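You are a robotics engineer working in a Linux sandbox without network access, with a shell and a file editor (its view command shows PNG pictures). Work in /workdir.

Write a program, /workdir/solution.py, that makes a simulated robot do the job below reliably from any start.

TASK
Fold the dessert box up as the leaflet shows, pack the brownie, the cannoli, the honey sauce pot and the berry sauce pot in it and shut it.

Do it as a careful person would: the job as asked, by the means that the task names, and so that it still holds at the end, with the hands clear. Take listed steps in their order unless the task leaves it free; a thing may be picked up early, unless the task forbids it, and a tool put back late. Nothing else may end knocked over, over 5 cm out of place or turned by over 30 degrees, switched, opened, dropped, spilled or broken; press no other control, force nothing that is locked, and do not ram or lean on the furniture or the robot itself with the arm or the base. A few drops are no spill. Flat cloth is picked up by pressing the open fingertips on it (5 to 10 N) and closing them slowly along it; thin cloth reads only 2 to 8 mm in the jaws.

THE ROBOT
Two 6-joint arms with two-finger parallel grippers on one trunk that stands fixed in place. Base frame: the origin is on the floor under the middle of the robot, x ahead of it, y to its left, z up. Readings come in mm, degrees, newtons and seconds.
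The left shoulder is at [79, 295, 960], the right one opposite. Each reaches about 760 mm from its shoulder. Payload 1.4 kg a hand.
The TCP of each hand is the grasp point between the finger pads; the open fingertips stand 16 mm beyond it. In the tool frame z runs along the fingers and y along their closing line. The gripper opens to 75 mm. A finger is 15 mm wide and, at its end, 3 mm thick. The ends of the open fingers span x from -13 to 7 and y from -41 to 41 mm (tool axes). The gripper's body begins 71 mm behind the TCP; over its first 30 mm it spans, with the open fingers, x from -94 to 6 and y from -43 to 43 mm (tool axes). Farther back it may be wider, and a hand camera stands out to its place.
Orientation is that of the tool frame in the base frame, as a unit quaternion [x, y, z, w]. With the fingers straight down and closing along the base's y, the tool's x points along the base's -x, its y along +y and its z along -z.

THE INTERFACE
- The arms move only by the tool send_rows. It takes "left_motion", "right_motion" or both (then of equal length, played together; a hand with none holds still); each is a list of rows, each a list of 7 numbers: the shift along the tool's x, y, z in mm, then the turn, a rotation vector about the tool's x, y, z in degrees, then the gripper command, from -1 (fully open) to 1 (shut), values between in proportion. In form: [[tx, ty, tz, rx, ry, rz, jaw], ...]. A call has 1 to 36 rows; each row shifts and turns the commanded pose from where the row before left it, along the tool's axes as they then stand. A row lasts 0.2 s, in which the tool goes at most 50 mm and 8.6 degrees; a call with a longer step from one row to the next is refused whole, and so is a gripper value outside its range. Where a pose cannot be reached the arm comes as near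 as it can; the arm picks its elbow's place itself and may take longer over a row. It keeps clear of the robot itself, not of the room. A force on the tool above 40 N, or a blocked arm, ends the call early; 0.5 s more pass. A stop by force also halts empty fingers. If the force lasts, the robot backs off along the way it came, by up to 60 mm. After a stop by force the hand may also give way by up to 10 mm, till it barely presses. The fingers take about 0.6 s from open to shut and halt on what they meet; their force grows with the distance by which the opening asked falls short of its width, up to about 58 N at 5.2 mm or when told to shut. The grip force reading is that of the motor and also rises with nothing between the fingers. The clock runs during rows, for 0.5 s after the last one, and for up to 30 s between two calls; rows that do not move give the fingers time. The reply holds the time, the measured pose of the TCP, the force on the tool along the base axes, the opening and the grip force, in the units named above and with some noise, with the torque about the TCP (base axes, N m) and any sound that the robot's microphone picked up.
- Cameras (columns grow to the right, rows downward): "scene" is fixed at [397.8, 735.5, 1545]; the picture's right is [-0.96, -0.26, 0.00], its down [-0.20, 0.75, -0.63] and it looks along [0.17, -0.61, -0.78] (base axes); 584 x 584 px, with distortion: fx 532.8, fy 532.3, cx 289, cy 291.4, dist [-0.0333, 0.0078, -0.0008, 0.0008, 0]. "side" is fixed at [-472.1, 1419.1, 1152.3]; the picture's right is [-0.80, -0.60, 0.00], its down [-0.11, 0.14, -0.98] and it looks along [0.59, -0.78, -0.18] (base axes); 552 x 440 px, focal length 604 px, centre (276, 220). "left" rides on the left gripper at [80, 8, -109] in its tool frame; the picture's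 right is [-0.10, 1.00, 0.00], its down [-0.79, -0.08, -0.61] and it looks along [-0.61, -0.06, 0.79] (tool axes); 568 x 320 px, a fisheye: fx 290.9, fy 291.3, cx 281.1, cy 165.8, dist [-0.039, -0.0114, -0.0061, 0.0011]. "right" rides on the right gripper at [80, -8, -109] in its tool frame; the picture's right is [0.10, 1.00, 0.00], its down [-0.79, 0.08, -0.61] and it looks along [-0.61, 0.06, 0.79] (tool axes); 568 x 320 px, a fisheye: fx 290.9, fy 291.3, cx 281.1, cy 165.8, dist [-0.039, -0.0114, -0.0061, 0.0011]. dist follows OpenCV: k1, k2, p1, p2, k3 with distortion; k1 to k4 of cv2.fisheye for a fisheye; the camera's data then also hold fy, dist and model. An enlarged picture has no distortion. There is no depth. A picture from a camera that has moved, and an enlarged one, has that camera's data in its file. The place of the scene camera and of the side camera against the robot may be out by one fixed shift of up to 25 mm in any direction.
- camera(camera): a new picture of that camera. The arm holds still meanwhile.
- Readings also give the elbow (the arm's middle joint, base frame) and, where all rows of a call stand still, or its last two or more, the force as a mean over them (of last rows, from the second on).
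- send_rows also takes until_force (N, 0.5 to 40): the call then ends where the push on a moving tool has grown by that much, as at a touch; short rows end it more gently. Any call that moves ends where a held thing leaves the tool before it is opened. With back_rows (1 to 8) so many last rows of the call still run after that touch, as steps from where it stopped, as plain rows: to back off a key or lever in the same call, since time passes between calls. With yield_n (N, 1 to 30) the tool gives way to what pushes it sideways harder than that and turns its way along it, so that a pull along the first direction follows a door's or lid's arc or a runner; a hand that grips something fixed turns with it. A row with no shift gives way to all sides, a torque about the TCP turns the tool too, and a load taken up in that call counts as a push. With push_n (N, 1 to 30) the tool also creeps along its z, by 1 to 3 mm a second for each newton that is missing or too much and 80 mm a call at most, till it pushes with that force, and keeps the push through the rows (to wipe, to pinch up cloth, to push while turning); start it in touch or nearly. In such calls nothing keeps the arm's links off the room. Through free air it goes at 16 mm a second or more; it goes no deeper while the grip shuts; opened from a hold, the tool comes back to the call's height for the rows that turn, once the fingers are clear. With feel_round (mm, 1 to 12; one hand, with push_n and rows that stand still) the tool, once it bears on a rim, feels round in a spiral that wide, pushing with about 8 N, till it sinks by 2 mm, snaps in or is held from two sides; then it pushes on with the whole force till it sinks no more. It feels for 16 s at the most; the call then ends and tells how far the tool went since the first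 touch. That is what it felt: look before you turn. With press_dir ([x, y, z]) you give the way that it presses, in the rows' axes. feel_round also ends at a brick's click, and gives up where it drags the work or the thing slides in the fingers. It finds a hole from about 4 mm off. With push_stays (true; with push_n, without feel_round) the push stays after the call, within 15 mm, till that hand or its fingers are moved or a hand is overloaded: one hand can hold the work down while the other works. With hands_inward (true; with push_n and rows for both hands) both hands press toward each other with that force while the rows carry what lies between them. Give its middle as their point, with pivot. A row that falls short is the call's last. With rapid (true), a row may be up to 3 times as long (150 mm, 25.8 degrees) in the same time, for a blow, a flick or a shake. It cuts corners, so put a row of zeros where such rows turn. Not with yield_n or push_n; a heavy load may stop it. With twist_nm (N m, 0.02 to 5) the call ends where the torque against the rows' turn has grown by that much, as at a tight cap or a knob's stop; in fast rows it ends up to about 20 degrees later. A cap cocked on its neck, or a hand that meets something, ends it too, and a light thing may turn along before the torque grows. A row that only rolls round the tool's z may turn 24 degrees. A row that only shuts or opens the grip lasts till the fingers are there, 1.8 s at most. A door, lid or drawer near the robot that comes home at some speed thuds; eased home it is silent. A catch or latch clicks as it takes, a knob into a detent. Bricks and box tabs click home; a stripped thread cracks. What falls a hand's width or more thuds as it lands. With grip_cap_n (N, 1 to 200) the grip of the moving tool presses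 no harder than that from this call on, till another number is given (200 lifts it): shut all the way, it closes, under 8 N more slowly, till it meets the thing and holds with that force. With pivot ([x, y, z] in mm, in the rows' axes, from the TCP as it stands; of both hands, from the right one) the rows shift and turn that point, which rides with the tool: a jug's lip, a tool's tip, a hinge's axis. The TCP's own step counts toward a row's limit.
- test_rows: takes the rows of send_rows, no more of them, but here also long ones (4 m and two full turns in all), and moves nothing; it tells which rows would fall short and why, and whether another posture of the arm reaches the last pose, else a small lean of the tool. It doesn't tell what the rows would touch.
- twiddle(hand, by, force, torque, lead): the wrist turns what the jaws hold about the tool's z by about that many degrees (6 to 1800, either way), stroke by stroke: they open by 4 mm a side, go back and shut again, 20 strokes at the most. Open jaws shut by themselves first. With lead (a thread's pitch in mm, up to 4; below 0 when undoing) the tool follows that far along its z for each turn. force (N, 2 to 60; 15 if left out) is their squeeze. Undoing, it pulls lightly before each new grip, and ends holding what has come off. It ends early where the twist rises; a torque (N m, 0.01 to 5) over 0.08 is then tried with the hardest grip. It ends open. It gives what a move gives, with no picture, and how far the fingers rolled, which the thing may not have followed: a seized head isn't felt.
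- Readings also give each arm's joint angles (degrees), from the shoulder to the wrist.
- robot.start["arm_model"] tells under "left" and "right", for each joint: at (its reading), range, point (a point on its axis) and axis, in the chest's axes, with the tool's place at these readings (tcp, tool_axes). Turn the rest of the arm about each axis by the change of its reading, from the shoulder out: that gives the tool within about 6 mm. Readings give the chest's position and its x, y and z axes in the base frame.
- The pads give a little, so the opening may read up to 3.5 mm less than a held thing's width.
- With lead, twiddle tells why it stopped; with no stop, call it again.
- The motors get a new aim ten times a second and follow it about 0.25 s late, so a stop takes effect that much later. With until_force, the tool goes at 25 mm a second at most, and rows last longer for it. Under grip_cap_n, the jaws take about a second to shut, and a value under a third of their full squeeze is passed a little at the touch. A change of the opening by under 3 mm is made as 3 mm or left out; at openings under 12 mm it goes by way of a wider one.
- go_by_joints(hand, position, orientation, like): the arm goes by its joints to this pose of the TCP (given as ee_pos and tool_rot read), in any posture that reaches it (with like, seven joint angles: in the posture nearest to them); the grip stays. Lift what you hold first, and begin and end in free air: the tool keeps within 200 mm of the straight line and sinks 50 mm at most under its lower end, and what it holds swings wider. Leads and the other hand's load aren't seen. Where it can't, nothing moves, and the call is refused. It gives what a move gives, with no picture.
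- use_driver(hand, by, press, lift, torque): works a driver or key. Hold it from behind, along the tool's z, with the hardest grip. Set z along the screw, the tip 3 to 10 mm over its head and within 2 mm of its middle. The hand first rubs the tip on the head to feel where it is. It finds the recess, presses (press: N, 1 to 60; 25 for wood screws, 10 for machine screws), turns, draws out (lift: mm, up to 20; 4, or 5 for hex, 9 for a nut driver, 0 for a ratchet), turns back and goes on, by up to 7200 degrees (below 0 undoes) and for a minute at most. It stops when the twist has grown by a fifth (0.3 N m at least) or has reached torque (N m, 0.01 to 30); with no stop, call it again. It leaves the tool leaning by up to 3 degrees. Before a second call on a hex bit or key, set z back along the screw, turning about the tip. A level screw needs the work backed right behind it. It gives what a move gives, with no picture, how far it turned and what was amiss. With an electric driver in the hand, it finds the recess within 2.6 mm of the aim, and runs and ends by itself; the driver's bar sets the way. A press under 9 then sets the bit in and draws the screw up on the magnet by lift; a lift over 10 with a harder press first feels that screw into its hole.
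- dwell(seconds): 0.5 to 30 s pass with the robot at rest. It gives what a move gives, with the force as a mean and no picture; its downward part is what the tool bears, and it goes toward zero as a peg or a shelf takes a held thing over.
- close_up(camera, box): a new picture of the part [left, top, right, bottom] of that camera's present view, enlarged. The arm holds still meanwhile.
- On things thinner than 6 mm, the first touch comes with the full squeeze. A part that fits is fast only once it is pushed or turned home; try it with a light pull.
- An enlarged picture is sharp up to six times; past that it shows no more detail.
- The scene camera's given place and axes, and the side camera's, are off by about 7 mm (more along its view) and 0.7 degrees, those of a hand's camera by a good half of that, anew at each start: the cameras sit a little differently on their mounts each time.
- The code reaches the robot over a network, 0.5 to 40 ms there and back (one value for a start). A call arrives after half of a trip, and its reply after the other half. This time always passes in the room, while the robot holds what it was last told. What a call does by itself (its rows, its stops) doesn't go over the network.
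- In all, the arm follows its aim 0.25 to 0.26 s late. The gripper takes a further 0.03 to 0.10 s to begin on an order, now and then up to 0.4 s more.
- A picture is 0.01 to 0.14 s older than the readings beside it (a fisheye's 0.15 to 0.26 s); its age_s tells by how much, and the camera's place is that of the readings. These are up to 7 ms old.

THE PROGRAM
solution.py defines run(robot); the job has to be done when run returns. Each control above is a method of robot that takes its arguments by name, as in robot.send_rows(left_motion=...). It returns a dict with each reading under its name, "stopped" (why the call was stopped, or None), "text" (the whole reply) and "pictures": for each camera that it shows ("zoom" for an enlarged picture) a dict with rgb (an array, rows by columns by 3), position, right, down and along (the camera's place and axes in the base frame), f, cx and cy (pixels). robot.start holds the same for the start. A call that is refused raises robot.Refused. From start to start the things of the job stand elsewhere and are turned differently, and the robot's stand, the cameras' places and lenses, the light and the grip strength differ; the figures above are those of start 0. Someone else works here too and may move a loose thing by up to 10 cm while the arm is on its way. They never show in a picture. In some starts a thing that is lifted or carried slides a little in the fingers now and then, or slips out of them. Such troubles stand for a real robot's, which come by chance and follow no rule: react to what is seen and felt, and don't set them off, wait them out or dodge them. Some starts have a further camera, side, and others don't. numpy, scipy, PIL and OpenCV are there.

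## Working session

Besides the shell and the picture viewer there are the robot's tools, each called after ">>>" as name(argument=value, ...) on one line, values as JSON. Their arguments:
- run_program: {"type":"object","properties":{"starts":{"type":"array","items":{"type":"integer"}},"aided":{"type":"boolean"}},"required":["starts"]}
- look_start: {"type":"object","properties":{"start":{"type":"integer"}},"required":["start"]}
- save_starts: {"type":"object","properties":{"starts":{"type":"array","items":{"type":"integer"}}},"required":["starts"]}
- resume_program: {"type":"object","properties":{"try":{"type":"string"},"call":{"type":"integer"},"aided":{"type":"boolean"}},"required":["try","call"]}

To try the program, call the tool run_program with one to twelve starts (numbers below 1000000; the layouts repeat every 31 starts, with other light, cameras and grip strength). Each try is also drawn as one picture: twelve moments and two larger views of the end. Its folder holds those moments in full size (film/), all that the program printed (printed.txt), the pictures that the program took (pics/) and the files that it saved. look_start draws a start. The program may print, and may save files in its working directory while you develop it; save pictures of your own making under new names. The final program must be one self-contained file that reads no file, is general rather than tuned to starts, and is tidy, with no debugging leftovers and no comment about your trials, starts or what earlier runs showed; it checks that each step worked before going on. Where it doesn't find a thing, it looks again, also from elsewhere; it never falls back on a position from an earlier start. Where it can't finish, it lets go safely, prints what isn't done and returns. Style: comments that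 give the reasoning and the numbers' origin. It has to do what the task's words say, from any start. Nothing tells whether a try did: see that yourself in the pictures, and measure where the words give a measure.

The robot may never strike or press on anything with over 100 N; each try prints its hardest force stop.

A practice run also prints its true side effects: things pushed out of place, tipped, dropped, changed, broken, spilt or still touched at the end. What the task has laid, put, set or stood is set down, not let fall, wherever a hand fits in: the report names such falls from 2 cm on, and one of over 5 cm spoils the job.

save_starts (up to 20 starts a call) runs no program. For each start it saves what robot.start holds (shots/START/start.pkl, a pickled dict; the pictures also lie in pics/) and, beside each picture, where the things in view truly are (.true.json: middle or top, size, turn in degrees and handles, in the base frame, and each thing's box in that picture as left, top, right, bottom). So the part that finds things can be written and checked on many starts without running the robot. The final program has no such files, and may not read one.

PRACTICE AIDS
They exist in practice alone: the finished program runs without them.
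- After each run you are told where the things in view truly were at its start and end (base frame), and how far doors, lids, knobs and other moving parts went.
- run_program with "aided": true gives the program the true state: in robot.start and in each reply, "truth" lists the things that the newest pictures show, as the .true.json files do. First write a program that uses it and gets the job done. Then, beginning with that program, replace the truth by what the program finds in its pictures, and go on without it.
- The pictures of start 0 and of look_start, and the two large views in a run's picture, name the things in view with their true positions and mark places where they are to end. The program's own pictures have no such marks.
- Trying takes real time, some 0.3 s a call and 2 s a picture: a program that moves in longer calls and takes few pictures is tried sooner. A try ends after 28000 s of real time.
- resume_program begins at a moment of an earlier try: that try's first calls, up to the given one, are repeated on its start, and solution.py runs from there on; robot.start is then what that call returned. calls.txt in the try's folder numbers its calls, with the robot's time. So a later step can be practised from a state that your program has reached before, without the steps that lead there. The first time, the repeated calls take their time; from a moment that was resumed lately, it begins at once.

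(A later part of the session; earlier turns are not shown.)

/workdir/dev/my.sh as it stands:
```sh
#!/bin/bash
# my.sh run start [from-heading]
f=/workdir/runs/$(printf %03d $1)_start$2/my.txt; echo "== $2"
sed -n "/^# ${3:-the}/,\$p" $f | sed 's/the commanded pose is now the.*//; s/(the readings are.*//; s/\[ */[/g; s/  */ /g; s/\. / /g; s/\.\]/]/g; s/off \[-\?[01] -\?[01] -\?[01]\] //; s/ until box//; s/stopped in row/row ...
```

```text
truly, parts that move: dessert box right front ear turns from 90 (shut) to 0 (open) degrees: -0 at the start, -0 to 141.5 on the way, 83.3 at the end; dessert box front wall turns from 90 (shut) to 0 (open) degrees: 0 at the start, 0 to 114.9 on the way, 59.7 at the end; dessert box right outer wall turns from 90 (shut) to 0 (open) degrees: 0 at the start, -0.2 to 91.2 on the way, 49.8 at the end; dessert box right wall top turns from 90 (shut) to 0 (open) degrees: 0 at the start, -2.7 to 9.9 on the way, 0.1 at the end; dessert box right inner wall turns from 90 (shut) to 0 (open) degrees: 0 at the start, -11.3 to 9 on the way, -0.2 at the end; dessert box right back ear turns from 90 (shut) to 0 (open) degrees: 0 at the start, -78.7 to 154.1 on the way, 88.2 at the end; dessert box left front ear turns from 90 (shut) to 0 (open) degrees: -0 at the start, -0.1 to 2.3 on the way, 1.1 at the end; dessert box back wall turns from 90 (shut) to 0 (open) degrees: -0 at the start, -0.1 to 162.3 on the way, 87 at the end

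start 38: the program ran to its end; ended at 872 s after 460 calls; force stops 1, the hardest at 40 N; side effects: none; picture: runs/071_start38/film.png
truly, at the start (base frame, mm): dessert box middle [420.0, 234.0, 741.0], turned -101.0 degrees; brownie middle [541.0, -264.0, 762.0], turned 171.0 degrees; dessert box inside top [424.0, 233.0, 743.0], turned -101.0 degrees; cannoli middle [549.0, -339.0, 763.0], turned -177.0 degrees; honey sauce pot middle [577.0, -190.0, 762.0], turned 179.0 degrees; berry sauce pot middle [524.0, -123.0, 762.0], turned 179.0 degrees; dessert box right front ear middle [302.0, 126.0, 741.0], turned to -0.0 degrees (shut 90.0, open 0.0); dessert box right wall top middle [388.0, 65.0, 741.0], turned to 0.0 degrees (shut 90.0, open 0.0); dessert box right inner wall middle [381.0, 31.0, 741.0], turned to 0.0 degrees (shut 90.0, open 0.0); dessert box right outer wall middle [394.0, 100.0, 741.0], turned to 0.0 degrees (shut 90.0, open 0.0); dessert box front wall middle [325.0, 252.0, 741.0], turned to 0.0 degrees (shut 90.0, open 0.0); dessert box right back ear middle [489.0, 90.0, 741.0], turned to 0.0 degrees (shut 90.0, open 0.0); dessert box back wall middle [515.0, 216.0, 741.0], turned to -0.0 degrees (shut 90.0, open 0.0); dessert box left front ear middle [351.0, 378.0, 741.0], turned to -0.0 degrees (shut 90.0, open 0.0); dessert box right lid wing middle [587.0, 84.0, 741.0], turned to 0.0 degrees (shut 90.0, open 0.0); dessert box left outer wall middle [445.0, 368.0, 741.0], turned to 0.0 degrees (shut 90.0, open 0.0)
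truly, at the end (base frame, mm): dessert box middle [475.0, 343.0, 741.0], turned -101.0 degrees; brownie middle [564.0, -275.0, 762.0], turned 159.0 degrees; dessert box inside top [479.0, 342.0, 743.0], turned -101.0 degrees; cannoli middle [557.0, -351.0, 763.0], turned 171.0 degrees; honey sauce pot middle [614.0, -210.0, 762.0], turned 168.0 degrees; berry sauce pot middle [575.0, -134.0, 762.0], turned 168.0 degrees; dessert box front wall middle [399.0, 359.0, 771.0], turned to 65.9 degrees (shut 90.0, open 0.0); dessert box left front ear middle [426.0, 484.0, 770.0], turned to 1.4 degrees (shut 90.0, open 0.0); dessert box tuck flap middle [512.0, 336.0, 943.0], turned to 63.6 degrees (shut 90.0, open 0.0); dessert box right front ear middle [405.0, 254.0, 782.0], turned to 86.6 degrees (shut 90.0, open 0.0); dessert box lid middle [540.0, 330.0, 869.0], turned to 5.3 degrees (shut 90.0, open 0.0); dessert box left lid wing middle [563.0, 444.0, 870.0], turned to 0.2 degrees (shut 90.0, open 0.0); dessert box right lid wing middle [498.0, 233.0, 869.0], turned to 62.4 degrees (shut 90.0, open 0.0); dessert box left outer wall middle [502.0, 477.0, 742.0], turned to 0.5 degrees (shut 90.0, open 0.0); dessert box right wall top middle [446.0, 199.0, 794.0], turned to 1.0 degrees (shut 90.0, open 0.0); dessert box right inner wall middle [441.0, 177.0, 821.0], turned to 0.3 degrees (shut 90.0, open 0.0)
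truly, parts that move: dessert box right front ear turns from 90 (shut) to 0 (open) degrees: -0 at the start, -0.3 to 146.7 on the way, 86.6 at the end; dessert box right wall top turns from 90 (shut) to 0 (open) degrees: 0 at the start, -0.3 to 10.3 on the way, 1 at the end; dessert box right inner wall turns from 90 (shut) to 0 (open) degrees: 0 at the start, -11.2 to 9.2 on the way, 0.3 at the end; dessert box right outer wall turns from 90 (shut) to 0 (open) degrees: 0 at the start, -0.6 to 91.2 on the way, 49.8 at the end; dessert box front wall turns from 90 (shut) to 0 (open) degrees: 0 at the start, 0 to 125.4 on the way, 65.9 at the end; dessert box right back ear turns from 90 (shut) to 0 (open) degrees: 0 at the start, -78.4 to 166.1 on the way, 95 at the end; dessert box back wall turns from 90 (shut) to 0 (open) degrees: -0 at the start, -0.1 to 162.2 on the way, 86.4 at the end; dessert box left front ear turns from 90 (shut) to 0 (open) degrees: -0 at the start, -0.6 to 2.5 on the way, 1.4 at the end

start 39: the program ran to its end; ended at 848 s after 476 calls; force stops 1, the hardest at 40 N; side effects: none; picture: runs/071_start39/film.png
truly, at the start (base frame, mm): dessert box middle [343.0, 141.0, 741.0], turned -61.0 degrees; brownie middle [426.0, -225.0, 762.0], turned -104.0 degrees; dessert box inside top [346.0, 143.0, 743.0], turned -61.0 degrees; cannoli middle [501.0, -223.0, 763.0], turned -92.0 degrees; honey sauce pot middle [355.0, -182.0, 762.0], turned -96.0 degrees; berry sauce pot middle [284.0, -230.0, 762.0], turned -96.0 degrees; dessert box front wall middle [259.0, 94.0, 741.0], turned to 0.0 degrees (shut 90.0, open 0.0); dessert box right front ear middle [322.0, -18.0, 741.0], turned to -0.0 degrees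 (shut 90.0, open 0.0); dessert box right outer wall middle [409.0, 22.0, 741.0], turned to 0.0 degrees (shut 90.0, open 0.0); dessert box right wall top middle [426.0, -9.0, 741.0], turned to 0.0 degrees (shut 90.0, open 0.0); dessert box left front ear middle [197.0, 207.0, 741.0], turned to -0.0 degrees (shut 90.0, open 0.0); dessert box right inner wall middle [443.0, -40.0, 741.0], turned to 0.0 degrees (shut 90.0, open 0.0); dessert box back wall middle [427.0, 188.0, 741.0], turned to -0.0 degrees (shut 90.0, open 0.0); dessert box left outer wall middle [277.0, 260.0, 741.0], turned to 0.0 degrees (shut 90.0, open 0.0); dessert board middle [392.0, -212.0, 746.0], turned -96.0 degrees; dessert box right back ear middle [489.0, 75.0, 741.0], turned to 0.0 degrees (shut 90.0, open 0.0)
truly, at the end (base frame, mm): dessert box middle [419.0, 351.0, 741.0], turned -77.0 degrees; brownie middle [426.0, -225.0, 762.0], turned -104.0 degrees; dessert box inside top [423.0, 352.0, 743.0], turned -77.0 degrees; cannoli middle [501.0, -223.0, 763.0], turned -92.0 degrees; honey sauce pot middle [355.0, -182.0, 762.0], turned -96.0 degrees; berry sauce pot middle [284.0, -230.0, 762.0], turned -96.0 degrees; dessert box tuck flap middle [457.0, 360.0, 942.0], turned to 67.3 degrees (shut 90.0, open 0.0); dessert box left front ear middle [314.0, 459.0, 769.0], turned to 1.2 degrees (shut 90.0, open 0.0); dessert box left lid wing middle [458.0, 479.0, 870.0], turned to 0.2 degrees (shut 90.0, open 0.0); dessert box front wall middle [342.0, 333.0, 770.0], turned to 61.7 degrees (shut 90.0, open 0.0); dessert box lid middle [484.0, 366.0, 869.0], turned to 3.6 degrees (shut 90.0, open 0.0); dessert box left outer wall middle [389.0, 484.0, 742.0], turned to 0.4 degrees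 (shut 90.0, open 0.0); dessert box left wall top middle [381.0, 519.0, 742.0], turned to 0.4 degrees (shut 90.0, open 0.0); dessert box left inner wall middle [373.0, 553.0, 743.0], turned to 0.2 degrees (shut 90.0, open 0.0); dessert box left back ear middle [472.0, 490.0, 772.0], turned to -34.4 degrees (shut 90.0, open 0.0); dessert box back wall middle [483.0, 366.0, 774.0], turned to 87.1 degrees (shut 90.0, open 0.0)
truly, parts that move: dessert box front wall turns from 90 (shut) to 0 (open) degrees: 0 at the start, 0 to 115.2 on the way, 61.7 at the end; dessert box right front ear turns from 90 (shut) to 0 (open) degrees: -0 at the start, -0.2 to 148.2 on the way, 87.4 at the end; dessert box right outer wall turns from 90 (shut) to 0 (open) degrees: 0 at the start, -0.1 to 91.2 on the way, 49.5 at the end; dessert box right wall top turns from 90 (shut) to 0 (open) degrees: 0 at the start, -3.8 to 9.1 on the way, -0.2 at the end; dessert box left front ear turns from 90 (shut) to 0 (open) degrees: -0 at the start, -1.1 to 2.3 on the way, 1.2 at the end; dessert box right inner wall turns from 90 (shut) to 0 (open) degrees: 0 at the start, -13.4 to 7.5 on the way, -0.5 at the end; dessert box back wall turns from 90 (shut) to 0 (open) degrees: -0 at the start, -0 to 161.7 on the way, 87.1 at the end; dessert box left outer wall turns from 90 (shut) to 0 (open) degrees: 0 at the start, 0 to 1.4 on the way, 0.4 at the end

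start 41: the program ran to its end; ended at 835 s after 471 calls; force stops 1, the hardest at 40 N; side effects: none; picture: runs/071_start41/film.png
truly, at the start (base frame, mm): dessert box middle [329.0, 201.0, 741.0], turned -62.0 degrees; brownie middle [420.0, -233.0, 762.0], turned -105.0 degrees; dessert box inside top [332.0, 202.0, 743.0], turned -62.0 degrees; cannoli middle [495.0, -232.0, 763.0], turned -93.0 degrees; honey sauce pot middle [349.0, -189.0, 762.0], turned -97.0 degrees; berry sauce pot middle [278.0, -236.0, 762.0], turned -97.0 degrees; dessert box front wall middle [244.0, 155.0, 741.0], turned to 0.0 degrees (shut 90.0, open 0.0); dessert box right front ear middle [306.0, 42.0, 741.0], turned to -0.0 degrees (shut 90.0, open 0.0); dessert box right outer wall middle [393.0, 81.0, 741.0], turned to 0.0 degrees (shut 90.0, open 0.0); dessert box right wall top middle [410.0, 49.0, 741.0], turned to 0.0 degrees (shut 90.0, open 0.0); dessert board middle [386.0, -219.0, 746.0], turned -97.0 degrees; dessert box back wall middle [414.0, 246.0, 741.0], turned to -0.0 degrees (shut 90.0, open 0.0); dessert box right inner wall middle [427.0, 18.0, 741.0], turned to 0.0 degrees (shut 90.0, open 0.0); dessert box right back ear middle [474.0, 132.0, 741.0], turned to 0.0 degrees (shut 90.0, open 0.0); dessert box left front ear middle [184.0, 269.0, 741.0], turned to -0.0 degrees (shut 90.0, open 0.0); dessert box left outer wall middle [264.0, 320.0, 741.0], turned to 0.0 degrees (shut 90.0, open 0.0)
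truly, at the end (base frame, mm): dessert box middle [525.0, 2.0, 741.0], turned -91.0 degrees; brownie middle [420.0, -233.0, 762.0], turned -105.0 degrees; dessert box inside top [529.0, 2.0, 743.0], turned -91.0 degrees; cannoli middle [495.0, -232.0, 763.0], turned -93.0 degrees; honey sauce pot middle [349.0, -189.0, 762.0], turned -97.0 degrees; berry sauce pot middle [278.0, -236.0, 762.0], turned -97.0 degrees; dessert board middle [386.0, -219.0, 746.0], turned -97.0 degrees; dessert box left front ear middle [491.0, 102.0, 773.0], turned to 89.6 degrees (shut 90.0, open 0.0); dessert box right front ear middle [488.0, -98.0, 773.0], turned to 89.6 degrees (shut 90.0, open 0.0); dessert box left wall top middle [526.0, 102.0, 806.0], turned to 93.0 degrees (shut 90.0, open 0.0); dessert box right wall top middle [523.0, -98.0, 806.0], turned to 92.0 degrees (shut 90.0, open 0.0); dessert box left outer wall middle [526.0, 105.0, 774.0], turned to 89.6 degrees (shut 90.0, open 0.0); dessert box right outer wall middle [523.0, -102.0, 774.0], turned to 89.6 degrees (shut 90.0, open 0.0)
truly, parts that move: dessert box front wall turns from 90 (shut) to 0 (open) degrees: 0 at the start, 0 to 117 on the way, 90.2 at the end; dessert box right front ear turns from 90 (shut) to 0 (open) degrees: -0 at the start, -0 to 136.9 on the way, 89.6 at the end; dessert box right outer wall turns from 90 (shut) to 0 (open) degrees: 0 at the start, -1.3 to 90.4 on the way, 89.6 at the end; dessert box right wall top turns from 90 (shut) to 0 (open) degrees: 0 at the start, -0.3 to 94 on the way, 92 at the end; dessert box back wall turns from 90 (shut) to 0 (open) degrees: -0 at the start, -0.1 to 156.5 on the way, 88.7 at the end; dessert box right inner wall turns from 90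 (shut) to 0 (open) degrees: 0 at the start, 0 to 112.6 on the way, 87.3 at the end; dessert box right back ear turns from 90 (shut) to 0 (open) degrees: 0 at the start, -60.3 to 152 on the way, 89.6 at the end; dessert box left front ear turns from 90 (shut) to 0 (open) degrees: -0 at the start, -26.2 to 143.3 on the way, 89.6 at the end

start 42: the program ran to its end; ended at 972 s after 571 calls; force stops 0; side effects: db berry was dropped, not set down; berry sauce pot was let fall 10 cm into its place; picture: runs/071_start42/film.png
truly, at the start (base frame, mm): dessert box middle [443.0, 226.0, 741.0], turned -82.0 degrees; brownie middle [457.0, -248.0, 762.0], turned 135.0 degrees; dessert box inside top [447.0, 226.0, 743.0], turned -82.0 degrees; cannoli middle [420.0, -314.0, 763.0], turned 147.0 degrees; honey sauce pot middle [531.0, -210.0, 762.0], turned 143.0 degrees; berry sauce pot middle [527.0, -125.0, 762.0], turned 143.0 degrees; dessert box right front ear middle [367.0, 85.0, 741.0], turned to -0.0 degrees (shut 90.0, open 0.0); dessert box front wall middle [347.0, 212.0, 741.0], turned to 0.0 degrees (shut 90.0, open 0.0); dessert box right outer wall middle [462.0, 91.0, 741.0], turned to 0.0 degrees (shut 90.0, open 0.0); dessert box right wall top middle [467.0, 56.0, 741.0], turned to 0.0 degrees (shut 90.0, open 0.0); dessert box right inner wall middle [472.0, 21.0, 741.0], turned to 0.0 degrees (shut 90.0, open 0.0); dessert box right back ear middle [555.0, 112.0, 741.0], turned to 0.0 degrees (shut 90.0, open 0.0); dessert box left front ear middle [330.0, 339.0, 741.0], turned to -0.0 degrees (shut 90.0, open 0.0); dessert box back wall middle [538.0, 240.0, 741.0], turned to -0.0 degrees (shut 90.0, open 0.0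); dessert box left outer wall middle [423.0, 360.0, 741.0], turned to 0.0 degrees (shut 90.0, open 0.0); dessert box left wall top middle [418.0, 396.0, 741.0], turned to 0.0 degrees (shut 90.0, open 0.0)
truly, at the end (base frame, mm): dessert box middle [426.0, 74.0, 741.0], turned -86.0 degrees; brownie middle [460.0, 107.0, 753.0], turned -175.0 degrees; dessert box inside top [430.0, 74.0, 743.0], turned -86.0 degrees; cannoli middle [460.0, 34.0, 754.0], turned -88.0 degrees; honey sauce pot middle [396.0, 105.0, 753.0], turned 130.0 degrees; berry sauce pot middle [404.0, 32.0, 753.0], turned 54.0 degrees; dessert box left wall top middle [420.0, 174.0, 806.0], turned to 93.2 degrees (shut 90.0, open 0.0); dessert box left front ear middle [384.0, 172.0, 773.0], turned to 89.6 degrees (shut 90.0, open 0.0); dessert box left lid wing middle [499.0, 195.0, 868.0], turned to 0.4 degrees (shut 90.0, open 0.0); dessert box left outer wall middle [420.0, 178.0, 774.0], turned to 89.6 degrees (shut 90.0, open 0.0); dessert box left inner wall middle [420.0, 170.0, 774.0], turned to 86.2 degrees (shut 90.0, open 0.0); dessert board middle [488.0, -227.0, 746.0], turned 142.0 degrees; dessert box left back ear middle [455.0, 176.0, 773.0], turned to 89.6 degrees (shut 90.0, open 0.0); dessert box front wall middle [362.0, 70.0, 774.0], turned to 89.7 degrees (shut 90.0, open 0.0); dessert box tuck flap middle [499.0, 79.0, 947.0], turned to 62.9 degrees (shut 90.0, open 0.0); dessert box lid middle [506.0, 79.0, 867.0], turned to -13.2 degrees (shut 90.0, open 0.0)
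truly, parts that move: dessert box right front ear turns from 90 (shut) to 0 (open) degrees: -0 at the start, -0 to 133.7 on the way, 89.6 at the end; dessert box front wall turns from 90 (shut) to 0 (open) degrees: 0 at the start, 0 to 115.6 on the way, 89.7 at the end; dessert box right outer wall turns from 90 (shut) to 0 (open) degrees: 0 at the start, 0 to 90.4 on the way, 89.6 at the end; dessert box right wall top turns from 90 (shut) to 0 (open) degrees: 0 at the start, -0.4 to 91.7 on the way, 89.5 at the end; dessert box right inner wall turns from 90 (shut) to 0 (open) degrees: 0 at the start, 0 to 111.3 on the way, 89.9 at the end; dessert box right back ear turns from 90 (shut) to 0 (open) degrees: 0 at the start, -78.8 to 147.9 on the way, 89.6 at the end; dessert box left front ear turns from 90 (shut) to 0 (open) degrees: -0 at the start, -3.3 to 172 on the way, 89.6 at the end; dessert box back wall turns from 90 (shut) to 0 (open) degrees: -0 at the start, -0 to 162.4 on the way, 89.1 at the end

start 44: the program ran to its end; ended at 678 s after 373 calls; force stops 0; side effects: none; picture: runs/071_start44/film.png
truly, at the start (base frame, mm): dessert box middle [395.0, 214.0, 741.0], turned -92.0 degrees; brownie middle [525.0, -168.0, 762.0], turned -94.0 degrees; dessert box inside top [399.0, 214.0, 743.0], turned -92.0 degrees; cannoli middle [599.0, -153.0, 763.0], turned -82.0 degrees; honey sauce pot middle [447.0, -139.0, 762.0], turned -86.0 degrees; berry sauce pot middle [387.0, -198.0, 762.0], turned -86.0 degrees; dessert box front wall middle [299.0, 218.0, 741.0], turned to 0.0 degrees (shut 90.0, open 0.0); dessert box right outer wall middle [391.0, 78.0, 741.0], turned to 0.0 degrees (shut 90.0, open 0.0);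 dessert box right front ear middle [296.0, 89.0, 741.0], turned to 0.0 degrees (shut 90.0, open 0.0); dessert box right wall top middle [389.0, 43.0, 741.0], turned to 0.0 degrees (shut 90.0, open 0.0); dessert box back wall middle [492.0, 211.0, 741.0], turned to -0.0 degrees (shut 90.0, open 0.0); dessert box right back ear middle [486.0, 83.0, 741.0], turned to 0.0 degrees (shut 90.0, open 0.0); dessert box right inner wall middle [388.0, 7.0, 741.0], turned to 0.0 degrees (shut 90.0, open 0.0); dessert box left front ear middle [304.0, 346.0, 741.0], turned to 0.0 degrees (shut 90.0, open 0.0); dessert box left outer wall middle [400.0, 350.0, 741.0], turned to 0.0 degrees (shut 90.0, open 0.0); dessert box left back ear middle [495.0, 340.0, 741.0], turned to 0.0 degrees (shut 90.0, open 0.0)
truly, at the end (base frame, mm): dessert box middle [452.0, 253.0, 741.0], turned -105.0 degrees; brownie middle [525.0, -168.0, 762.0], turned -94.0 degrees; dessert box inside top [456.0, 252.0, 743.0], turned -105.0 degrees; cannoli middle [599.0, -153.0, 763.0], turned -82.0 degrees; honey sauce pot middle [447.0, -139.0, 762.0], turned -86.0 degrees; berry sauce pot middle [387.0, -198.0, 762.0], turned -86.0 degrees; dessert box left front ear middle [408.0, 397.0, 769.0], turned to 0.2 degrees (shut 90.0, open 0.0); dessert box tuck flap middle [471.0, 248.0, 936.0], turned to 73.9 degrees (shut 90.0, open 0.0); dessert box front wall middle [375.0, 273.0, 769.0], turned to 60.1 degrees (shut 90.0, open 0.0); dessert box left lid wing middle [534.0, 352.0, 870.0], turned to 0.3 degrees (shut 90.0, open 0.0); dessert box left outer wall middle [486.0, 384.0, 742.0], turned to 0.6 degrees (shut 90.0, open 0.0); dessert box left wall top middle [495.0, 419.0, 742.0], turned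 to 0.8 degrees (shut 90.0, open 0.0); dessert box lid middle [505.0, 239.0, 869.0], turned to 3.4 degrees (shut 90.0, open 0.0); dessert box left inner wall middle [504.0, 453.0, 743.0], turned to 0.3 degrees (shut 90.0, open 0.0); dessert box left back ear middle [562.0, 349.0, 774.0], turned to -42.5 degrees (shut 90.0, open 0.0); dessert box right front ear middle [343.0, 148.0, 769.0], turned to -0.0 degrees (shut 90.0, open 0.0)
truly, parts that move: dessert box front wall turns from 90 (shut) to 0 (open) degrees: 0 at the start, 0 to 108.7 on the way, 60.1 at the end; dessert box right outer wall turns from 90 (shut) to 0 (open) degrees: 0 at the start, -4.1 to 1.2 on the way, 0.1 at the end; dessert box right front ear turns from 90 (shut) to 0 (open) degrees: 0 at the start, 0 to 0 on the way, -0 at the end; dessert box right wall top turns from 90 (shut) to 0 (open) degrees: 0 at the start, -0.4 to 1.3 on the way, 1 at the end; dessert box back wall turns from 90 (shut) to 0 (open) degrees: -0 at the start, -0 to 162.4 on the way, 92.5 at the end; dessert box right back ear turns from 90 (shut) to 0 (open) degrees: 0 at the start, -78.8 to 64.5 on the way, 26.3 at the end; dessert box right inner wall turns from 90 (shut) to 0 (open) degrees: 0 at the start, -0.1 to 1.3 on the way, 1 at the end; dessert box left front ear turns from 90 (shut) to 0 (open) degrees: 0 at the start, -3.5 to 0.2 on the way, 0.2 at the end

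start 46: the program ran to its end; ended at 329 s after 188 calls; force stops 0; side effects: none; picture: runs/071_start46/film.png
truly, at the start (base frame, mm): dessert box middle [374.0, 199.0, 741.0], turned -89.0 degrees; brownie middle [401.0, -317.0, 762.0], turned -161.0 degrees; dessert box inside top [378.0, 199.0, 743.0], turned -89.0 degrees; cannoli middle [443.0, -379.0, 763.0], turned -149.0 degrees; honey sauce pot middle [398.0, -234.0, 762.0], turned -153.0 degrees; berry sauce pot middle [320.0, -201.0, 762.0], turned -153.0 degrees; dessert box right front ear middle [281.0, 69.0, 741.0], turned to -0.0 degrees (shut 90.0, open 0.0); dessert box right outer wall middle [376.0, 63.0, 741.0], turned to 0.0 degrees (shut 90.0, open 0.0); dessert box right wall top middle [376.0, 27.0, 741.0], turned to 0.0 degrees (shut 90.0, open 0.0); dessert box right inner wall middle [377.0, -8.0, 741.0], turned to 0.0 degrees (shut 90.0, open 0.0); dessert box front wall middle [278.0, 198.0, 741.0], turned to 0.0 degrees (shut 90.0, open 0.0); dessert box right back ear middle [471.0, 71.0, 741.0], turned to 0.0 degrees (shut 90.0, open 0.0); dessert board middle [394.0, -281.0, 746.0], turned -153.0 degrees; dessert box back wall middle [471.0, 200.0, 741.0], turned to -0.0 degrees (shut 90.0, open 0.0); dessert box right lid wing middle [568.0, 85.0, 741.0], turned to 0.0 degrees (shut 90.0, open 0.0); dessert box left front ear middle [278.0, 327.0, 741.0], turned to -0.0 degrees (shut 90.0, open 0.0)
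truly, at the end (base frame, mm): dessert box middle [374.0, 199.0, 741.0], turned -89.0 degrees; brownie middle [401.0, -317.0, 762.0], turned -161.0 degrees; dessert box inside top [378.0, 199.0, 743.0], turned -89.0 degrees; cannoli middle [443.0, -379.0, 763.0], turned -149.0 degrees; honey sauce pot middle [398.0, -234.0, 762.0], turned -153.0 degrees; berry sauce pot middle [320.0, -201.0, 762.0], turned -153.0 degrees; dessert box left front ear middle [278.0, 327.0, 741.0], turned to -0.0 degrees (shut 90.0, open 0.0); dessert box left inner wall middle [372.0, 406.0, 741.0], turned to 0.0 degrees (shut 90.0, open 0.0); dessert box left wall top middle [373.0, 371.0, 741.0], turned to 0.0 degrees (shut 90.0, open 0.0); dessert box left outer wall middle [373.0, 335.0, 741.0], turned to 0.0 degrees (shut 90.0, open 0.0); dessert board middle [394.0, -281.0, 746.0], turned -153.0 degrees; dessert box left back ear middle [468.0, 329.0, 741.0], turned to 0.0 degrees (shut 90.0, open 0.0); dessert box front wall middle [278.0, 198.0, 741.0], turned to 0.0 degrees (shut 90.0, open 0.0); dessert box back wall middle [471.0, 200.0, 741.0], turned to -0.0 degrees (shut 90.0, open 0.0); dessert box left lid wing middle [566.0, 317.0, 741.0], turned to 0.0 degrees (shut 90.0, open 0.0); dessert box right front ear middle [281.0, 69.0, 741.0], turned to -0.0 degrees (shut 90.0, open 0.0)
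truly, parts that move: dessert box right front ear turns from 90 (shut) to 0 (open) degrees: -0 at the start, -0 to -0 on the way, -0 at the end; dessert box right outer wall turns from 90 (shut) to 0 (open) degrees: 0 at the start, 0 to 0 on the way, 0 at the end; dessert box right wall top turns from 90 (shut) to 0 (open) degrees: 0 at the start, 0 to 0 on the way, 0 at the end; dessert box right inner wall turns from 90 (shut) to 0 (open) degrees: 0 at the start, 0 to 0 on the way, 0 at the end; dessert box front wall turns from 90 (shut) to 0 (open) degrees: 0 at the start, 0 to 0 on the way, 0 at the end; dessert box right back ear turns from 90 (shut) to 0 (open) degrees: 0 at the start, 0 to 0 on the way, 0 at the end; dessert box back wall turns from 90 (shut) to 0 (open) degrees: -0 at the start, -0 to -0 on the way, -0 at the end; dessert box right lid wing turns from 90 (shut) to 0 (open) degrees: 0 at the start, 0 to 0 on the way, 0 at the end

start 47: the program ran to its end; ended at 866 s after 458 calls; force stops 0; side effects: db board was pushed out of place; picture: runs/071_start47/film.png
truly, at the start (base frame, mm): dessert box middle [450.0, 202.0, 741.0], turned -102.0 degrees; brownie middle [493.0, -176.0, 762.0], turned 27.0 degrees; dessert box inside top [454.0, 201.0, 743.0], turned -102.0 degrees; cannoli middle [442.0, -120.0, 763.0], turned 39.0 degrees; honey sauce pot middle [507.0, -257.0, 762.0], turned 35.0 degrees; berry sauce pot middle [590.0, -279.0, 762.0], turned 35.0 degrees; dessert box right front ear middle [331.0, 95.0, 741.0], turned to -0.0 degrees (shut 90.0, open 0.0); dessert box front wall middle [356.0, 221.0, 741.0], turned to 0.0 degrees (shut 90.0, open 0.0); dessert box right outer wall middle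 [423.0, 68.0, 741.0], turned to 0.0 degrees (shut 90.0, open 0.0); dessert box right wall top middle [416.0, 33.0, 741.0], turned to 0.0 degrees (shut 90.0, open 0.0); dessert box right inner wall middle [409.0, -1.0, 741.0], turned to 0.0 degrees (shut 90.0, open 0.0); dessert box right back ear middle [518.0, 57.0, 741.0], turned to 0.0 degrees (shut 90.0, open 0.0); dessert box left front ear middle [382.0, 347.0, 741.0], turned to -0.0 degrees (shut 90.0, open 0.0); dessert box back wall middle [545.0, 182.0, 741.0], turned to -0.0 degrees (shut 90.0, open 0.0); dessert box left outer wall middle [477.0, 335.0, 741.0], turned to 0.0 degrees (shut 90.0, open 0.0); dessert board middle [505.0, -210.0, 746.0], turned 35.0 degrees
truly, at the end (base frame, mm): dessert box middle [459.0, 285.0, 741.0], turned -112.0 degrees; brownie middle [562.0, -190.0, 762.0], turned 8.0 degrees; dessert box inside top [463.0, 284.0, 743.0], turned -112.0 degrees; cannoli middle [531.0, -121.0, 763.0], turned 20.0 degrees; honey sauce pot middle [550.0, -272.0, 762.0], turned 16.0 degrees; berry sauce pot middle [620.0, -318.0, 762.0], turned 16.0 degrees; dessert box left front ear middle [436.0, 433.0, 770.0], turned to 1.4 degrees (shut 90.0, open 0.0); dessert box front wall middle [387.0, 314.0, 771.0], turned to 64.7 degrees (shut 90.0, open 0.0); dessert box tuck flap middle [496.0, 270.0, 942.0], turned to 67.4 degrees (shut 90.0, open 0.0); dessert box right front ear middle [374.0, 211.0, 782.0], turned to 88.6 degrees (shut 90.0, open 0.0); dessert box left lid wing middle [565.0, 368.0, 870.0], turned to 0.2 degrees (shut 90.0, open 0.0); dessert box lid middle [522.0, 260.0, 869.0], turned to 3.5 degrees (shut 90.0, open 0.0); dessert box left outer wall middle [510.0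, 411.0, 742.0], turned to 0.5 degrees (shut 90.0, open 0.0); dessert box left wall top middle [523.0, 445.0, 742.0], turned to 0.2 degrees (shut 90.0, open 0.0); dessert box right lid wing middle [464.0, 170.0, 870.0], turned to 57.0 degrees (shut 90.0, open 0.0); dessert box left inner wall middle [536.0, 477.0, 743.0], turned to 0.1 degrees (shut 90.0, open 0.0)
truly, parts that move: dessert box right front ear turns from 90 (shut) to 0 (open) degrees: -0 at the start, -0.1 to 149.3 on the way, 88.6 at the end; dessert box front wall turns from 90 (shut) to 0 (open) degrees: 0 at the start, 0 to 125.4 on the way, 64.7 at the end; dessert box right outer wall turns from 90 (shut) to 0 (open) degrees: 0 at the start, -0.4 to 91.2 on the way, 49.7 at the end; dessert box right wall top turns from 90 (shut) to 0 (open) degrees: 0 at the start, -3.3 to 10.2 on the way, 0.2 at the end; dessert box right inner wall turns from 90 (shut) to 0 (open) degrees: 0 at the start, -13.2 to 9.2 on the way, -0.2 at the end; dessert box right back ear turns from 90 (shut) to 0 (open) degrees: 0 at the start, -77.8 to 158.8 on the way, 92.1 at the end; dessert box left front ear turns from 90 (shut) to 0 (open) degrees: -0 at the start, -1.3 to 2.8 on the way, 1.4 at the end; dessert box back wall turns from 90 (shut) to 0 (open) degrees: -0 at the start, -0.1 to 162 on the way, 86.8 at the end

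start 49: the program ran to its end; ended at 319 s after 187 calls; force stops 0; side effects: none; picture: runs/071_start49/film.png
truly, at the start (base frame, mm): dessert box middle [426.0, 179.0, 741.0], turned -53.0 degrees; brownie middle [412.0, -257.0, 762.0], turned 54.0 degrees; dessert box inside top [429.0, 181.0, 743.0], turned -53.0 degrees; cannoli middle [341.0, -231.0, 763.0], turned 66.0 degrees; honey sauce pot middle [462.0, -323.0, 762.0], turned 62.0 degrees; berry sauce pot middle [545.0, -305.0, 762.0], turned 62.0 degrees; dessert box front wall middle [350.0, 121.0, 741.0], turned to 0.0 degrees (shut 90.0, open 0.0); dessert box right front ear middle [429.0, 19.0, 741.0], turned to -0.0 degrees (shut 90.0, open 0.0); dessert box left front ear middle [272.0, 223.0, 741.0], turned to -0.0 degrees (shut 90.0, open 0.0); dessert box right outer wall middle [509.0, 71.0, 741.0], turned to 0.0 degrees (shut 90.0, open 0.0); dessert box right wall top middle [531.0, 42.0, 741.0], turned to 0.0 degrees (shut 90.0, open 0.0); dessert box left outer wall middle [344.0, 287.0, 741.0], turned to 0.0 degrees (shut 90.0, open 0.0); dessert box right inner wall middle [552.0, 14.0, 741.0], turned to 0.0 degrees (shut 90.0, open 0.0); dessert box left wall top middle [322.0, 316.0, 741.0], turned to 0.0 degrees (shut 90.0, open 0.0); dessert box back wall middle [503.0, 238.0, 741.0], turned to -0.0 degrees (shut 90.0, open 0.0); dessert box right back ear middle [580.0, 134.0, 741.0], turned to 0.0 degrees (shut 90.0, open 0.0)
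truly, at the end (base frame, mm): dessert box middle [426.0, 179.0, 741.0], turned -53.0 degrees; brownie middle [412.0, -257.0, 762.0], turned 54.0 degrees; dessert box inside top [429.0, 181.0, 743.0], turned -53.0 degrees; cannoli middle [341.0, -231.0, 763.0], turned 66.0 degrees; honey sauce pot middle [462.0, -323.0, 762.0], turned 62.0 degrees; berry sauce pot middle [545.0, -305.0, 762.0], turned 62.0 degrees; dessert box left inner wall middle [301.0, 344.0, 741.0], turned to 0.0 degrees (shut 90.0, open 0.0); dessert box left wall top middle [322.0, 316.0, 741.0], turned to 0.0 degrees (shut 90.0, open 0.0); dessert box left outer wall middle [344.0, 287.0, 741.0], turned to 0.0 degrees (shut 90.0, open 0.0); dessert box left back ear middle [424.0, 339.0, 741.0], turned to 0.0 degrees (shut 90.0, open 0.0); dessert box left front ear middle [272.0, 223.0, 741.0], turned to -0.0 degrees (shut 90.0, open 0.0); dessert board middle [439.0, -282.0, 746.0], turned 62.0 degrees; dessert box left lid wing middle [509.0, 388.0, 741.0], turned to 0.0 degrees (shut 90.0, open 0.0); dessert box back wall middle [503.0, 238.0, 741.0], turned to -0.0 degrees (shut 90.0, open 0.0); dessert box front wall middle [350.0, 121.0, 741.0], turned to 0.0 degrees (shut 90.0, open 0.0); dessert box lid middle [578.0, 295.0, 741.0], turned to 0.0 degrees (shut 90.0, open 0.0)
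truly, parts that move: dessert box front wall turns from 90 (shut) to 0 (open) degrees: 0 at the start, 0 to 0 on the way, 0 at the end; dessert box right front ear turns from 90 (shut) to 0 (open) degrees: -0 at the start, -0 to -0 on the way, -0 at the end; dessert box left front ear turns from 90 (shut) to 0 (open) degrees: -0 at the start, -0 to -0 on the way, -0 at the end; dessert box right outer wall turns from 90 (shut) to 0 (open) degrees: 0 at the start, 0 to 0 on the way, 0 at the end; dessert box right wall top turns from 90 (shut) to 0 (open) degrees: 0 at the start, 0 to 0 on the way, 0 at the end; dessert box left outer wall turns from 90 (shut) to 0 (open) degrees: 0 at the start, 0 to 0 on the way, 0 at the end; dessert box right inner wall turns from 90 (shut) to 0 (open) degrees: 0 at the start, 0 to 0 on the way, 0 at the end; dessert box left wall top turns from 90 (shut) to 0 (open) degrees: 0 at the start, 0 to 0 on the way, 0 at the end

start 51: the program ran to its end; ended at 313 s after 188 calls; force stops 0; side effects: none; picture: runs/071_start51/film.png
truly, at the start (base frame, mm): dessert box middle [439.0, 201.0, 741.0], turned -100.0 degrees; brownie middle [525.0, -116.0, 762.0], turned -55.0 degrees; dessert box inside top [443.0, 200.0, 743.0], turned -100.0 degrees; cannoli middle [573.0, -57.0, 763.0], turned -43.0 degrees; honey sauce pot middle [447.0, -142.0, 762.0], turned -47.0 degrees; berry sauce pot middle [437.0, -227.0, 762.0], turned -47.0 degrees; dessert board middle [493.0, -133.0, 746.0], turned -47.0 degrees; dessert box front wall middle [345.0, 217.0, 741.0], turned to 0.0 degrees (shut 90.0, open 0.0); dessert box right front ear middle [324.0, 90.0, 741.0], turned to -0.0 degrees (shut 90.0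, open 0.0); dessert box right inner wall middle [404.0, -3.0, 741.0], turned to 0.0 degrees (shut 90.0, open 0.0); dessert box right outer wall middle [416.0, 67.0, 741.0], turned to 0.0 degrees (shut 90.0, open 0.0); dessert box right wall top middle [410.0, 31.0, 741.0], turned to 0.0 degrees (shut 90.0, open 0.0); dessert box left front ear middle [368.0, 344.0, 741.0], turned to -0.0 degrees (shut 90.0, open 0.0); dessert box left outer wall middle [463.0, 335.0, 741.0], turned to 0.0 degrees (shut 90.0, open 0.0); dessert box back wall middle [535.0, 184.0, 741.0], turned to -0.0 degrees (shut 90.0, open 0.0); dessert box right back ear middle [511.0, 58.0, 741.0], turned to 0.0 degrees (shut 90.0, open 0.0)
truly, at the end (base frame, mm): dessert box middle [439.0, 201.0, 741.0], turned -100.0 degrees; brownie middle [525.0, -116.0, 762.0], turned -55.0 degrees; dessert box inside top [443.0, 200.0, 743.0], turned -100.0 degrees; cannoli middle [573.0, -57.0, 763.0], turned -43.0 degrees; honey sauce pot middle [447.0, -142.0, 762.0], turned -47.0 degrees; berry sauce pot middle [437.0, -227.0, 762.0], turned -47.0 degrees; dessert box left front ear middle [368.0, 344.0, 741.0], turned to -0.0 degrees (shut 90.0, open 0.0); dessert box left inner wall middle [475.0, 405.0, 741.0], turned to 0.0 degrees (shut 90.0, open 0.0); dessert box left wall top middle [469.0, 370.0, 741.0], turned to 0.0 degrees (shut 90.0, open 0.0); dessert box left outer wall middle [463.0, 335.0, 741.0], turned to 0.0 degrees (shut 90.0, open 0.0); dessert box front wall middle [345.0, 217.0, 741.0], turned to 0.0 degrees (shut 90.0, open 0.0); dessert box left back ear middle [555.0, 311.0, 741.0], turned to 0.0 degrees (shut 90.0, open 0.0); dessert box right front ear middle [324.0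, 90.0, 741.0], turned to -0.0 degrees (shut 90.0, open 0.0); dessert box back wall middle [535.0, 184.0, 741.0], turned to -0.0 degrees (shut 90.0, open 0.0); dessert board middle [493.0, -133.0, 746.0], turned -47.0 degrees; dessert box right outer wall middle [416.0, 67.0, 741.0], turned to 0.0 degrees (shut 90.0, open 0.0)
truly, parts that move: dessert box front wall turns from 90 (shut) to 0 (open) degrees: 0 at the start, 0 to 0 on the way, 0 at the end; dessert box right front ear turns from 90 (shut) to 0 (open) degrees: -0 at the start, -0 to -0 on the way, -0 at the end; dessert box right inner wall turns from 90 (shut) to 0 (open) degrees: 0 at the start, 0 to 0 on the way, 0 at the end; dessert box right outer wall turns from 90 (shut) to 0 (open) degrees: 0 at the start, 0 to 0 on the way, 0 at the end; dessert box right wall top turns from 90 (shut) to 0 (open) degrees: 0 at the start, 0 to 0 on the way, 0 at the end; dessert box left front ear turns from 90 (shut) to 0 (open) degrees: -0 at the start, -0 to -0 on the way, -0 at the end; dessert box left outer wall turns from 90 (shut) to 0 (open) degrees: 0 at the start, 0 to 0 on the way, 0 at the end; dessert box back wall turns from 90 (shut) to 0 (open) degrees: -0 at the start, -0 to -0 on the way, -0 at the end
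```

```bash
cd /workdir && for s in 46 49 51; do echo == $s; cut -c1-200 runs/071_start$s/my.txt | uniq | head -12; done; for s in 33 35 ; do dev/my.sh 71 $s; done
```

```text
== 46
# finding the blank
trying again: the blank has been moved
STOPPED it did not take in 6 tries
== 49
# finding the blank
trying again: the blank has been moved
STOPPED it did not take in 6 tries
== 51
# finding the blank
trying again: the blank has been moved
STOPPED it did not take in 6 tries
== 33
# the front wall
 5 attempt (404,278,34) off(2,1,0) F=90 call 59 t105
# the tuck flap
 site (370,166,50) 15/22 n5
 6 release (382,168,50) off(13,3,0) F=61 
 8 attempt (378,174,49) off(-4,6,0) tuck=70 call 88 t167
# the back wall
 10 raise_back (373,172,52) off(-6,-2,2) B=40 tuck=63 
 11 attempt (371,171,53) off(-1,0,1) B=103 lbe=-46 rbe=-40 lead4 call 115 t228
# the right wall
 site (405,295,2) 10/114 n30
 13 release (402,297,2) off(-3,2,0) F=59 B=86 
 15 arrange (409,298,2) off(5,4,0) 
 16 attempt (409,297,2) off(0,-1,0) rbe=93 h1 lead4 call 156 t315
 17 attempt (411,298,3) off(2,1,1) rfe=88 h2 call 176 t347
 18 attempt (412,306,5) off(4,9,1) rO=46 rI=55[48] h1 call 195 t381
 site (410,150,-1) 6/67 n60
 19 arrange (417,152,0) off(8,2,0) 
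 20 attempt (422,152,0) off(4,0,1) rO=89 rI=121[133] h2 WIDE lead2 call 227 t446
 !! 232 roll_side row 14 (right hand): the held thing left the tool; 
 !! 241 roll_side heard: click, click
 21 attempt (424,156,0) off(2,4,0) rO=90 rI=180 call 245 t488
# the left wall
 22 release (425,156,0) off(1,0,0) 
 24 arrange (422,156,2) off(-2,0,2) 
 25 attempt (421,153,2) off(-1,-3,0) lbe=98 h2 call 282 t539
 26 attempt (421,153,3) off(-1,0,0) lfe=78[85?] h1 call 299 t566
 27 attempt (426,153,3) off(2,-1,0) lO=50 lI=56 lead3 call 314 t591
 site (485,90,40) 5/23 n60
 28 arrange (485,92,41) off(1,3,1) 
 !! 324 roll_side row 15 (left hand): the held thing left the tool; 
 !! 327 roll_side heard: click, click
 29 attempt (495,86,39) off(10,-6,-2) lO=90 lI=180 lead4 call 331 t629
# leaning the lid back
 30 attempt (496,83,36) off(0,-4,-2) lid=-7 call 342 t648
 31 attempt (496,83,36) off(0,0,0) lid=-9 call 352 t663
 32 attempt (496,83,36) off(0,0,0) lid=-9 call 362 t678
 33 attempt (496,83,36) off(0,0,0) lid=-9 call 372 t693
 34 attempt (496,83,37) off(0,0,0) lid=-10 call 382 t708
 35 attempt (496,84,37) off(0,0,0) lid=-10 call 392 t723
STOPPED it did not take in 6 tries
 36 release (502,84,37) off(6,0,0) 
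== 35
# the front wall
 !! 49 curl row 5 (left hand): the force on the tool passed its limit at 40 N 
 5 attempt (361,306,7) off(3,-2,0) F=22 call 53 t83
 7 attempt (349,302,8) off(1,-2,0) F=90 call 69 t107
# the tuck flap
 site (355,226,50) 15/26 n8
 8 release (367,227,50) off(12,2,1) F=62 
 10 attempt (361,232,48) off(-6,5,-2) tuck=69 call 99 t173
# the back wall
 12 raise_back (358,230,50) off(-3,-2,1) B=41 tuck=63 
 13 attempt (354,219,53) off(-3,-11,3) B=101 lbe=-45 rbe=-49 h1 call 130 t240
# the right wall
 site (405,315,-4) 1/68 n28
 15 release (402,310,-4) off(-2,-4,0) F=58 B=83 
 17 arrange (401,305,-5) off(-4,-9,-2) 
 18 attempt (401,306,-6) off(0,1,0) rbe=96 lead2 call 170 t319
 19 attempt (401,306,-6) off(0,0,0) rfe=88 h1 call 186 t348
 [lift_side -0]
 20 attempt (400,313,-5) off(1,6,1) rO=50 rI=56 call 201 t378
 site (395,170,5) 9/33 n60
 21 arrange (396,171,4) off(1,1,0) 
 !! 213 roll_side heard: click, click
 22 attempt (398,174,5) off(2,3,1) rO=90 rI=180 call 217 t416
# the left wall
 23 release (399,173,5) off(1,-1,0) 
 25 arrange (400,177,5) off(2,3,0) 
 26 attempt (398,176,6) off(-1,-1,1) lbe=91 h1 call 250 t467
 27 attempt (398,176,7) off(0,-1,1) lfe=84 h1 call 267 t494
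 28 attempt (406,177,7) off(1,-1,0) lO=46 lI=63 h1 call 286 t523
 site (485,150,40) 8/29 n60
 29 arrange (487,155,40) off(3,6,1) lfe=74 h1 
 !! 300 roll_side row 15 (left hand): the held thing left the tool; 
 !! 303 roll_side heard: click, click
 30 attempt (498,149,38) off(10,-6,-3) lO=90 lI=180 lead4 call 307 t566
# leaning the lid back
 31 attempt (498,149,37) off(0,0,-1) lid=-8 call 318 t584
 32 attempt (498,148,37) off(0,0,0) lid=-9 call 328 t600
 33 attempt (499,149,37) off(0,0,0) lid=-10 call 338 t615
# packing the brownie
 34 release (502,146,35) off(3,-3,-1) 
 spot 35 honey scene 0.95 [2 -3 0] 
 spot 35 brown scene 0.13 NO [180 -31 0] 43
 spot 35 canno scene 0.52 NO [-147 38 0] 31
 spot 35 berry scene 0.91 [0 -4 0] 
 spot 36 brown right 0.32 NO [301 -310 0] 3
 spot 36 canno right 0.45 NO [-153 35 0] -33
 spot 37 brown right 0.49 [1 -10 0] 21
 spot 37 canno right 0.79 [-4 -5 0] -1
 site (385,150,39) 15/24 n4
 39 release (383,151,38) off(-1,1,0) 
 spot 40 brown right 0.90 [-3 -1 0] -1
 spot 41 brown right 0.84 [-2 -1 0] -3
 42 attempt (383,151,39) off(0,0,0) call 392 t695
# packing the cannoli
 spot 43 canno right 0.85 [-1 -3 0] -1
 spot 44 canno right 0.70 [-2 -1 0] -1
 45 attempt (383,151,38) off(-1,0,0) call 421 t731
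# packing the honey sauce pot
 spot 46 honey right 0.97 [-0 -6 0] 
 spot 47 honey right 0.98 [-2 -5 0] 
 48 attempt (382,152,38) off(0,0,0) call 444 t763
# packing the berry sauce pot
 spot 49 berry right 0.94 [-6 -7 0] 
 spot 50 berry right 0.93 [-7 -6 0] 
 51 attempt (383,152,38) off(0,1,0) call 470 t796
# the left wing
 53 arrange (382,155,39) off(-1,2,0) 
 54 attempt (390,146,39) off(9,-8,0) lw=97 h1 call 497 t834
# the right wing
 site (435,150,-20) 20/29 n4
 55 release (394,150,40) off(3,3,1) 
 57 release (436,152,-20) off(2,2,0) lid=7[-3] 
 59 arrange (443,153,-16) off(8,4,3) 
 60 attempt (443,152,-17) off(0,-2,-1) rw=100 h1 call 546 t909
# lowering the lid
 61 release (444,148,-17) off(1,-4,0) 
 63 attempt (443,147,-17) off(-1,-1,0) lid=13[4] call 561 t938
 65 attempt (443,147,-17) off(0,0,0) lid=14[6] call 571 t955
 67 attempt (443,147,-17) off(0,0,0) lid=15[8] call 582 t972
 69 attempt (443,147,-17) off(0,0,0) lid=16[8] call 592 t989
 71 attempt (443,147,-17) off(0,0,0) lid=16[8] call 602 t1006
 73 attempt (443,147,-17) off(0,0,0) lid=16[8] call 612 t1022
STOPPED it did not take in 6 tries
```

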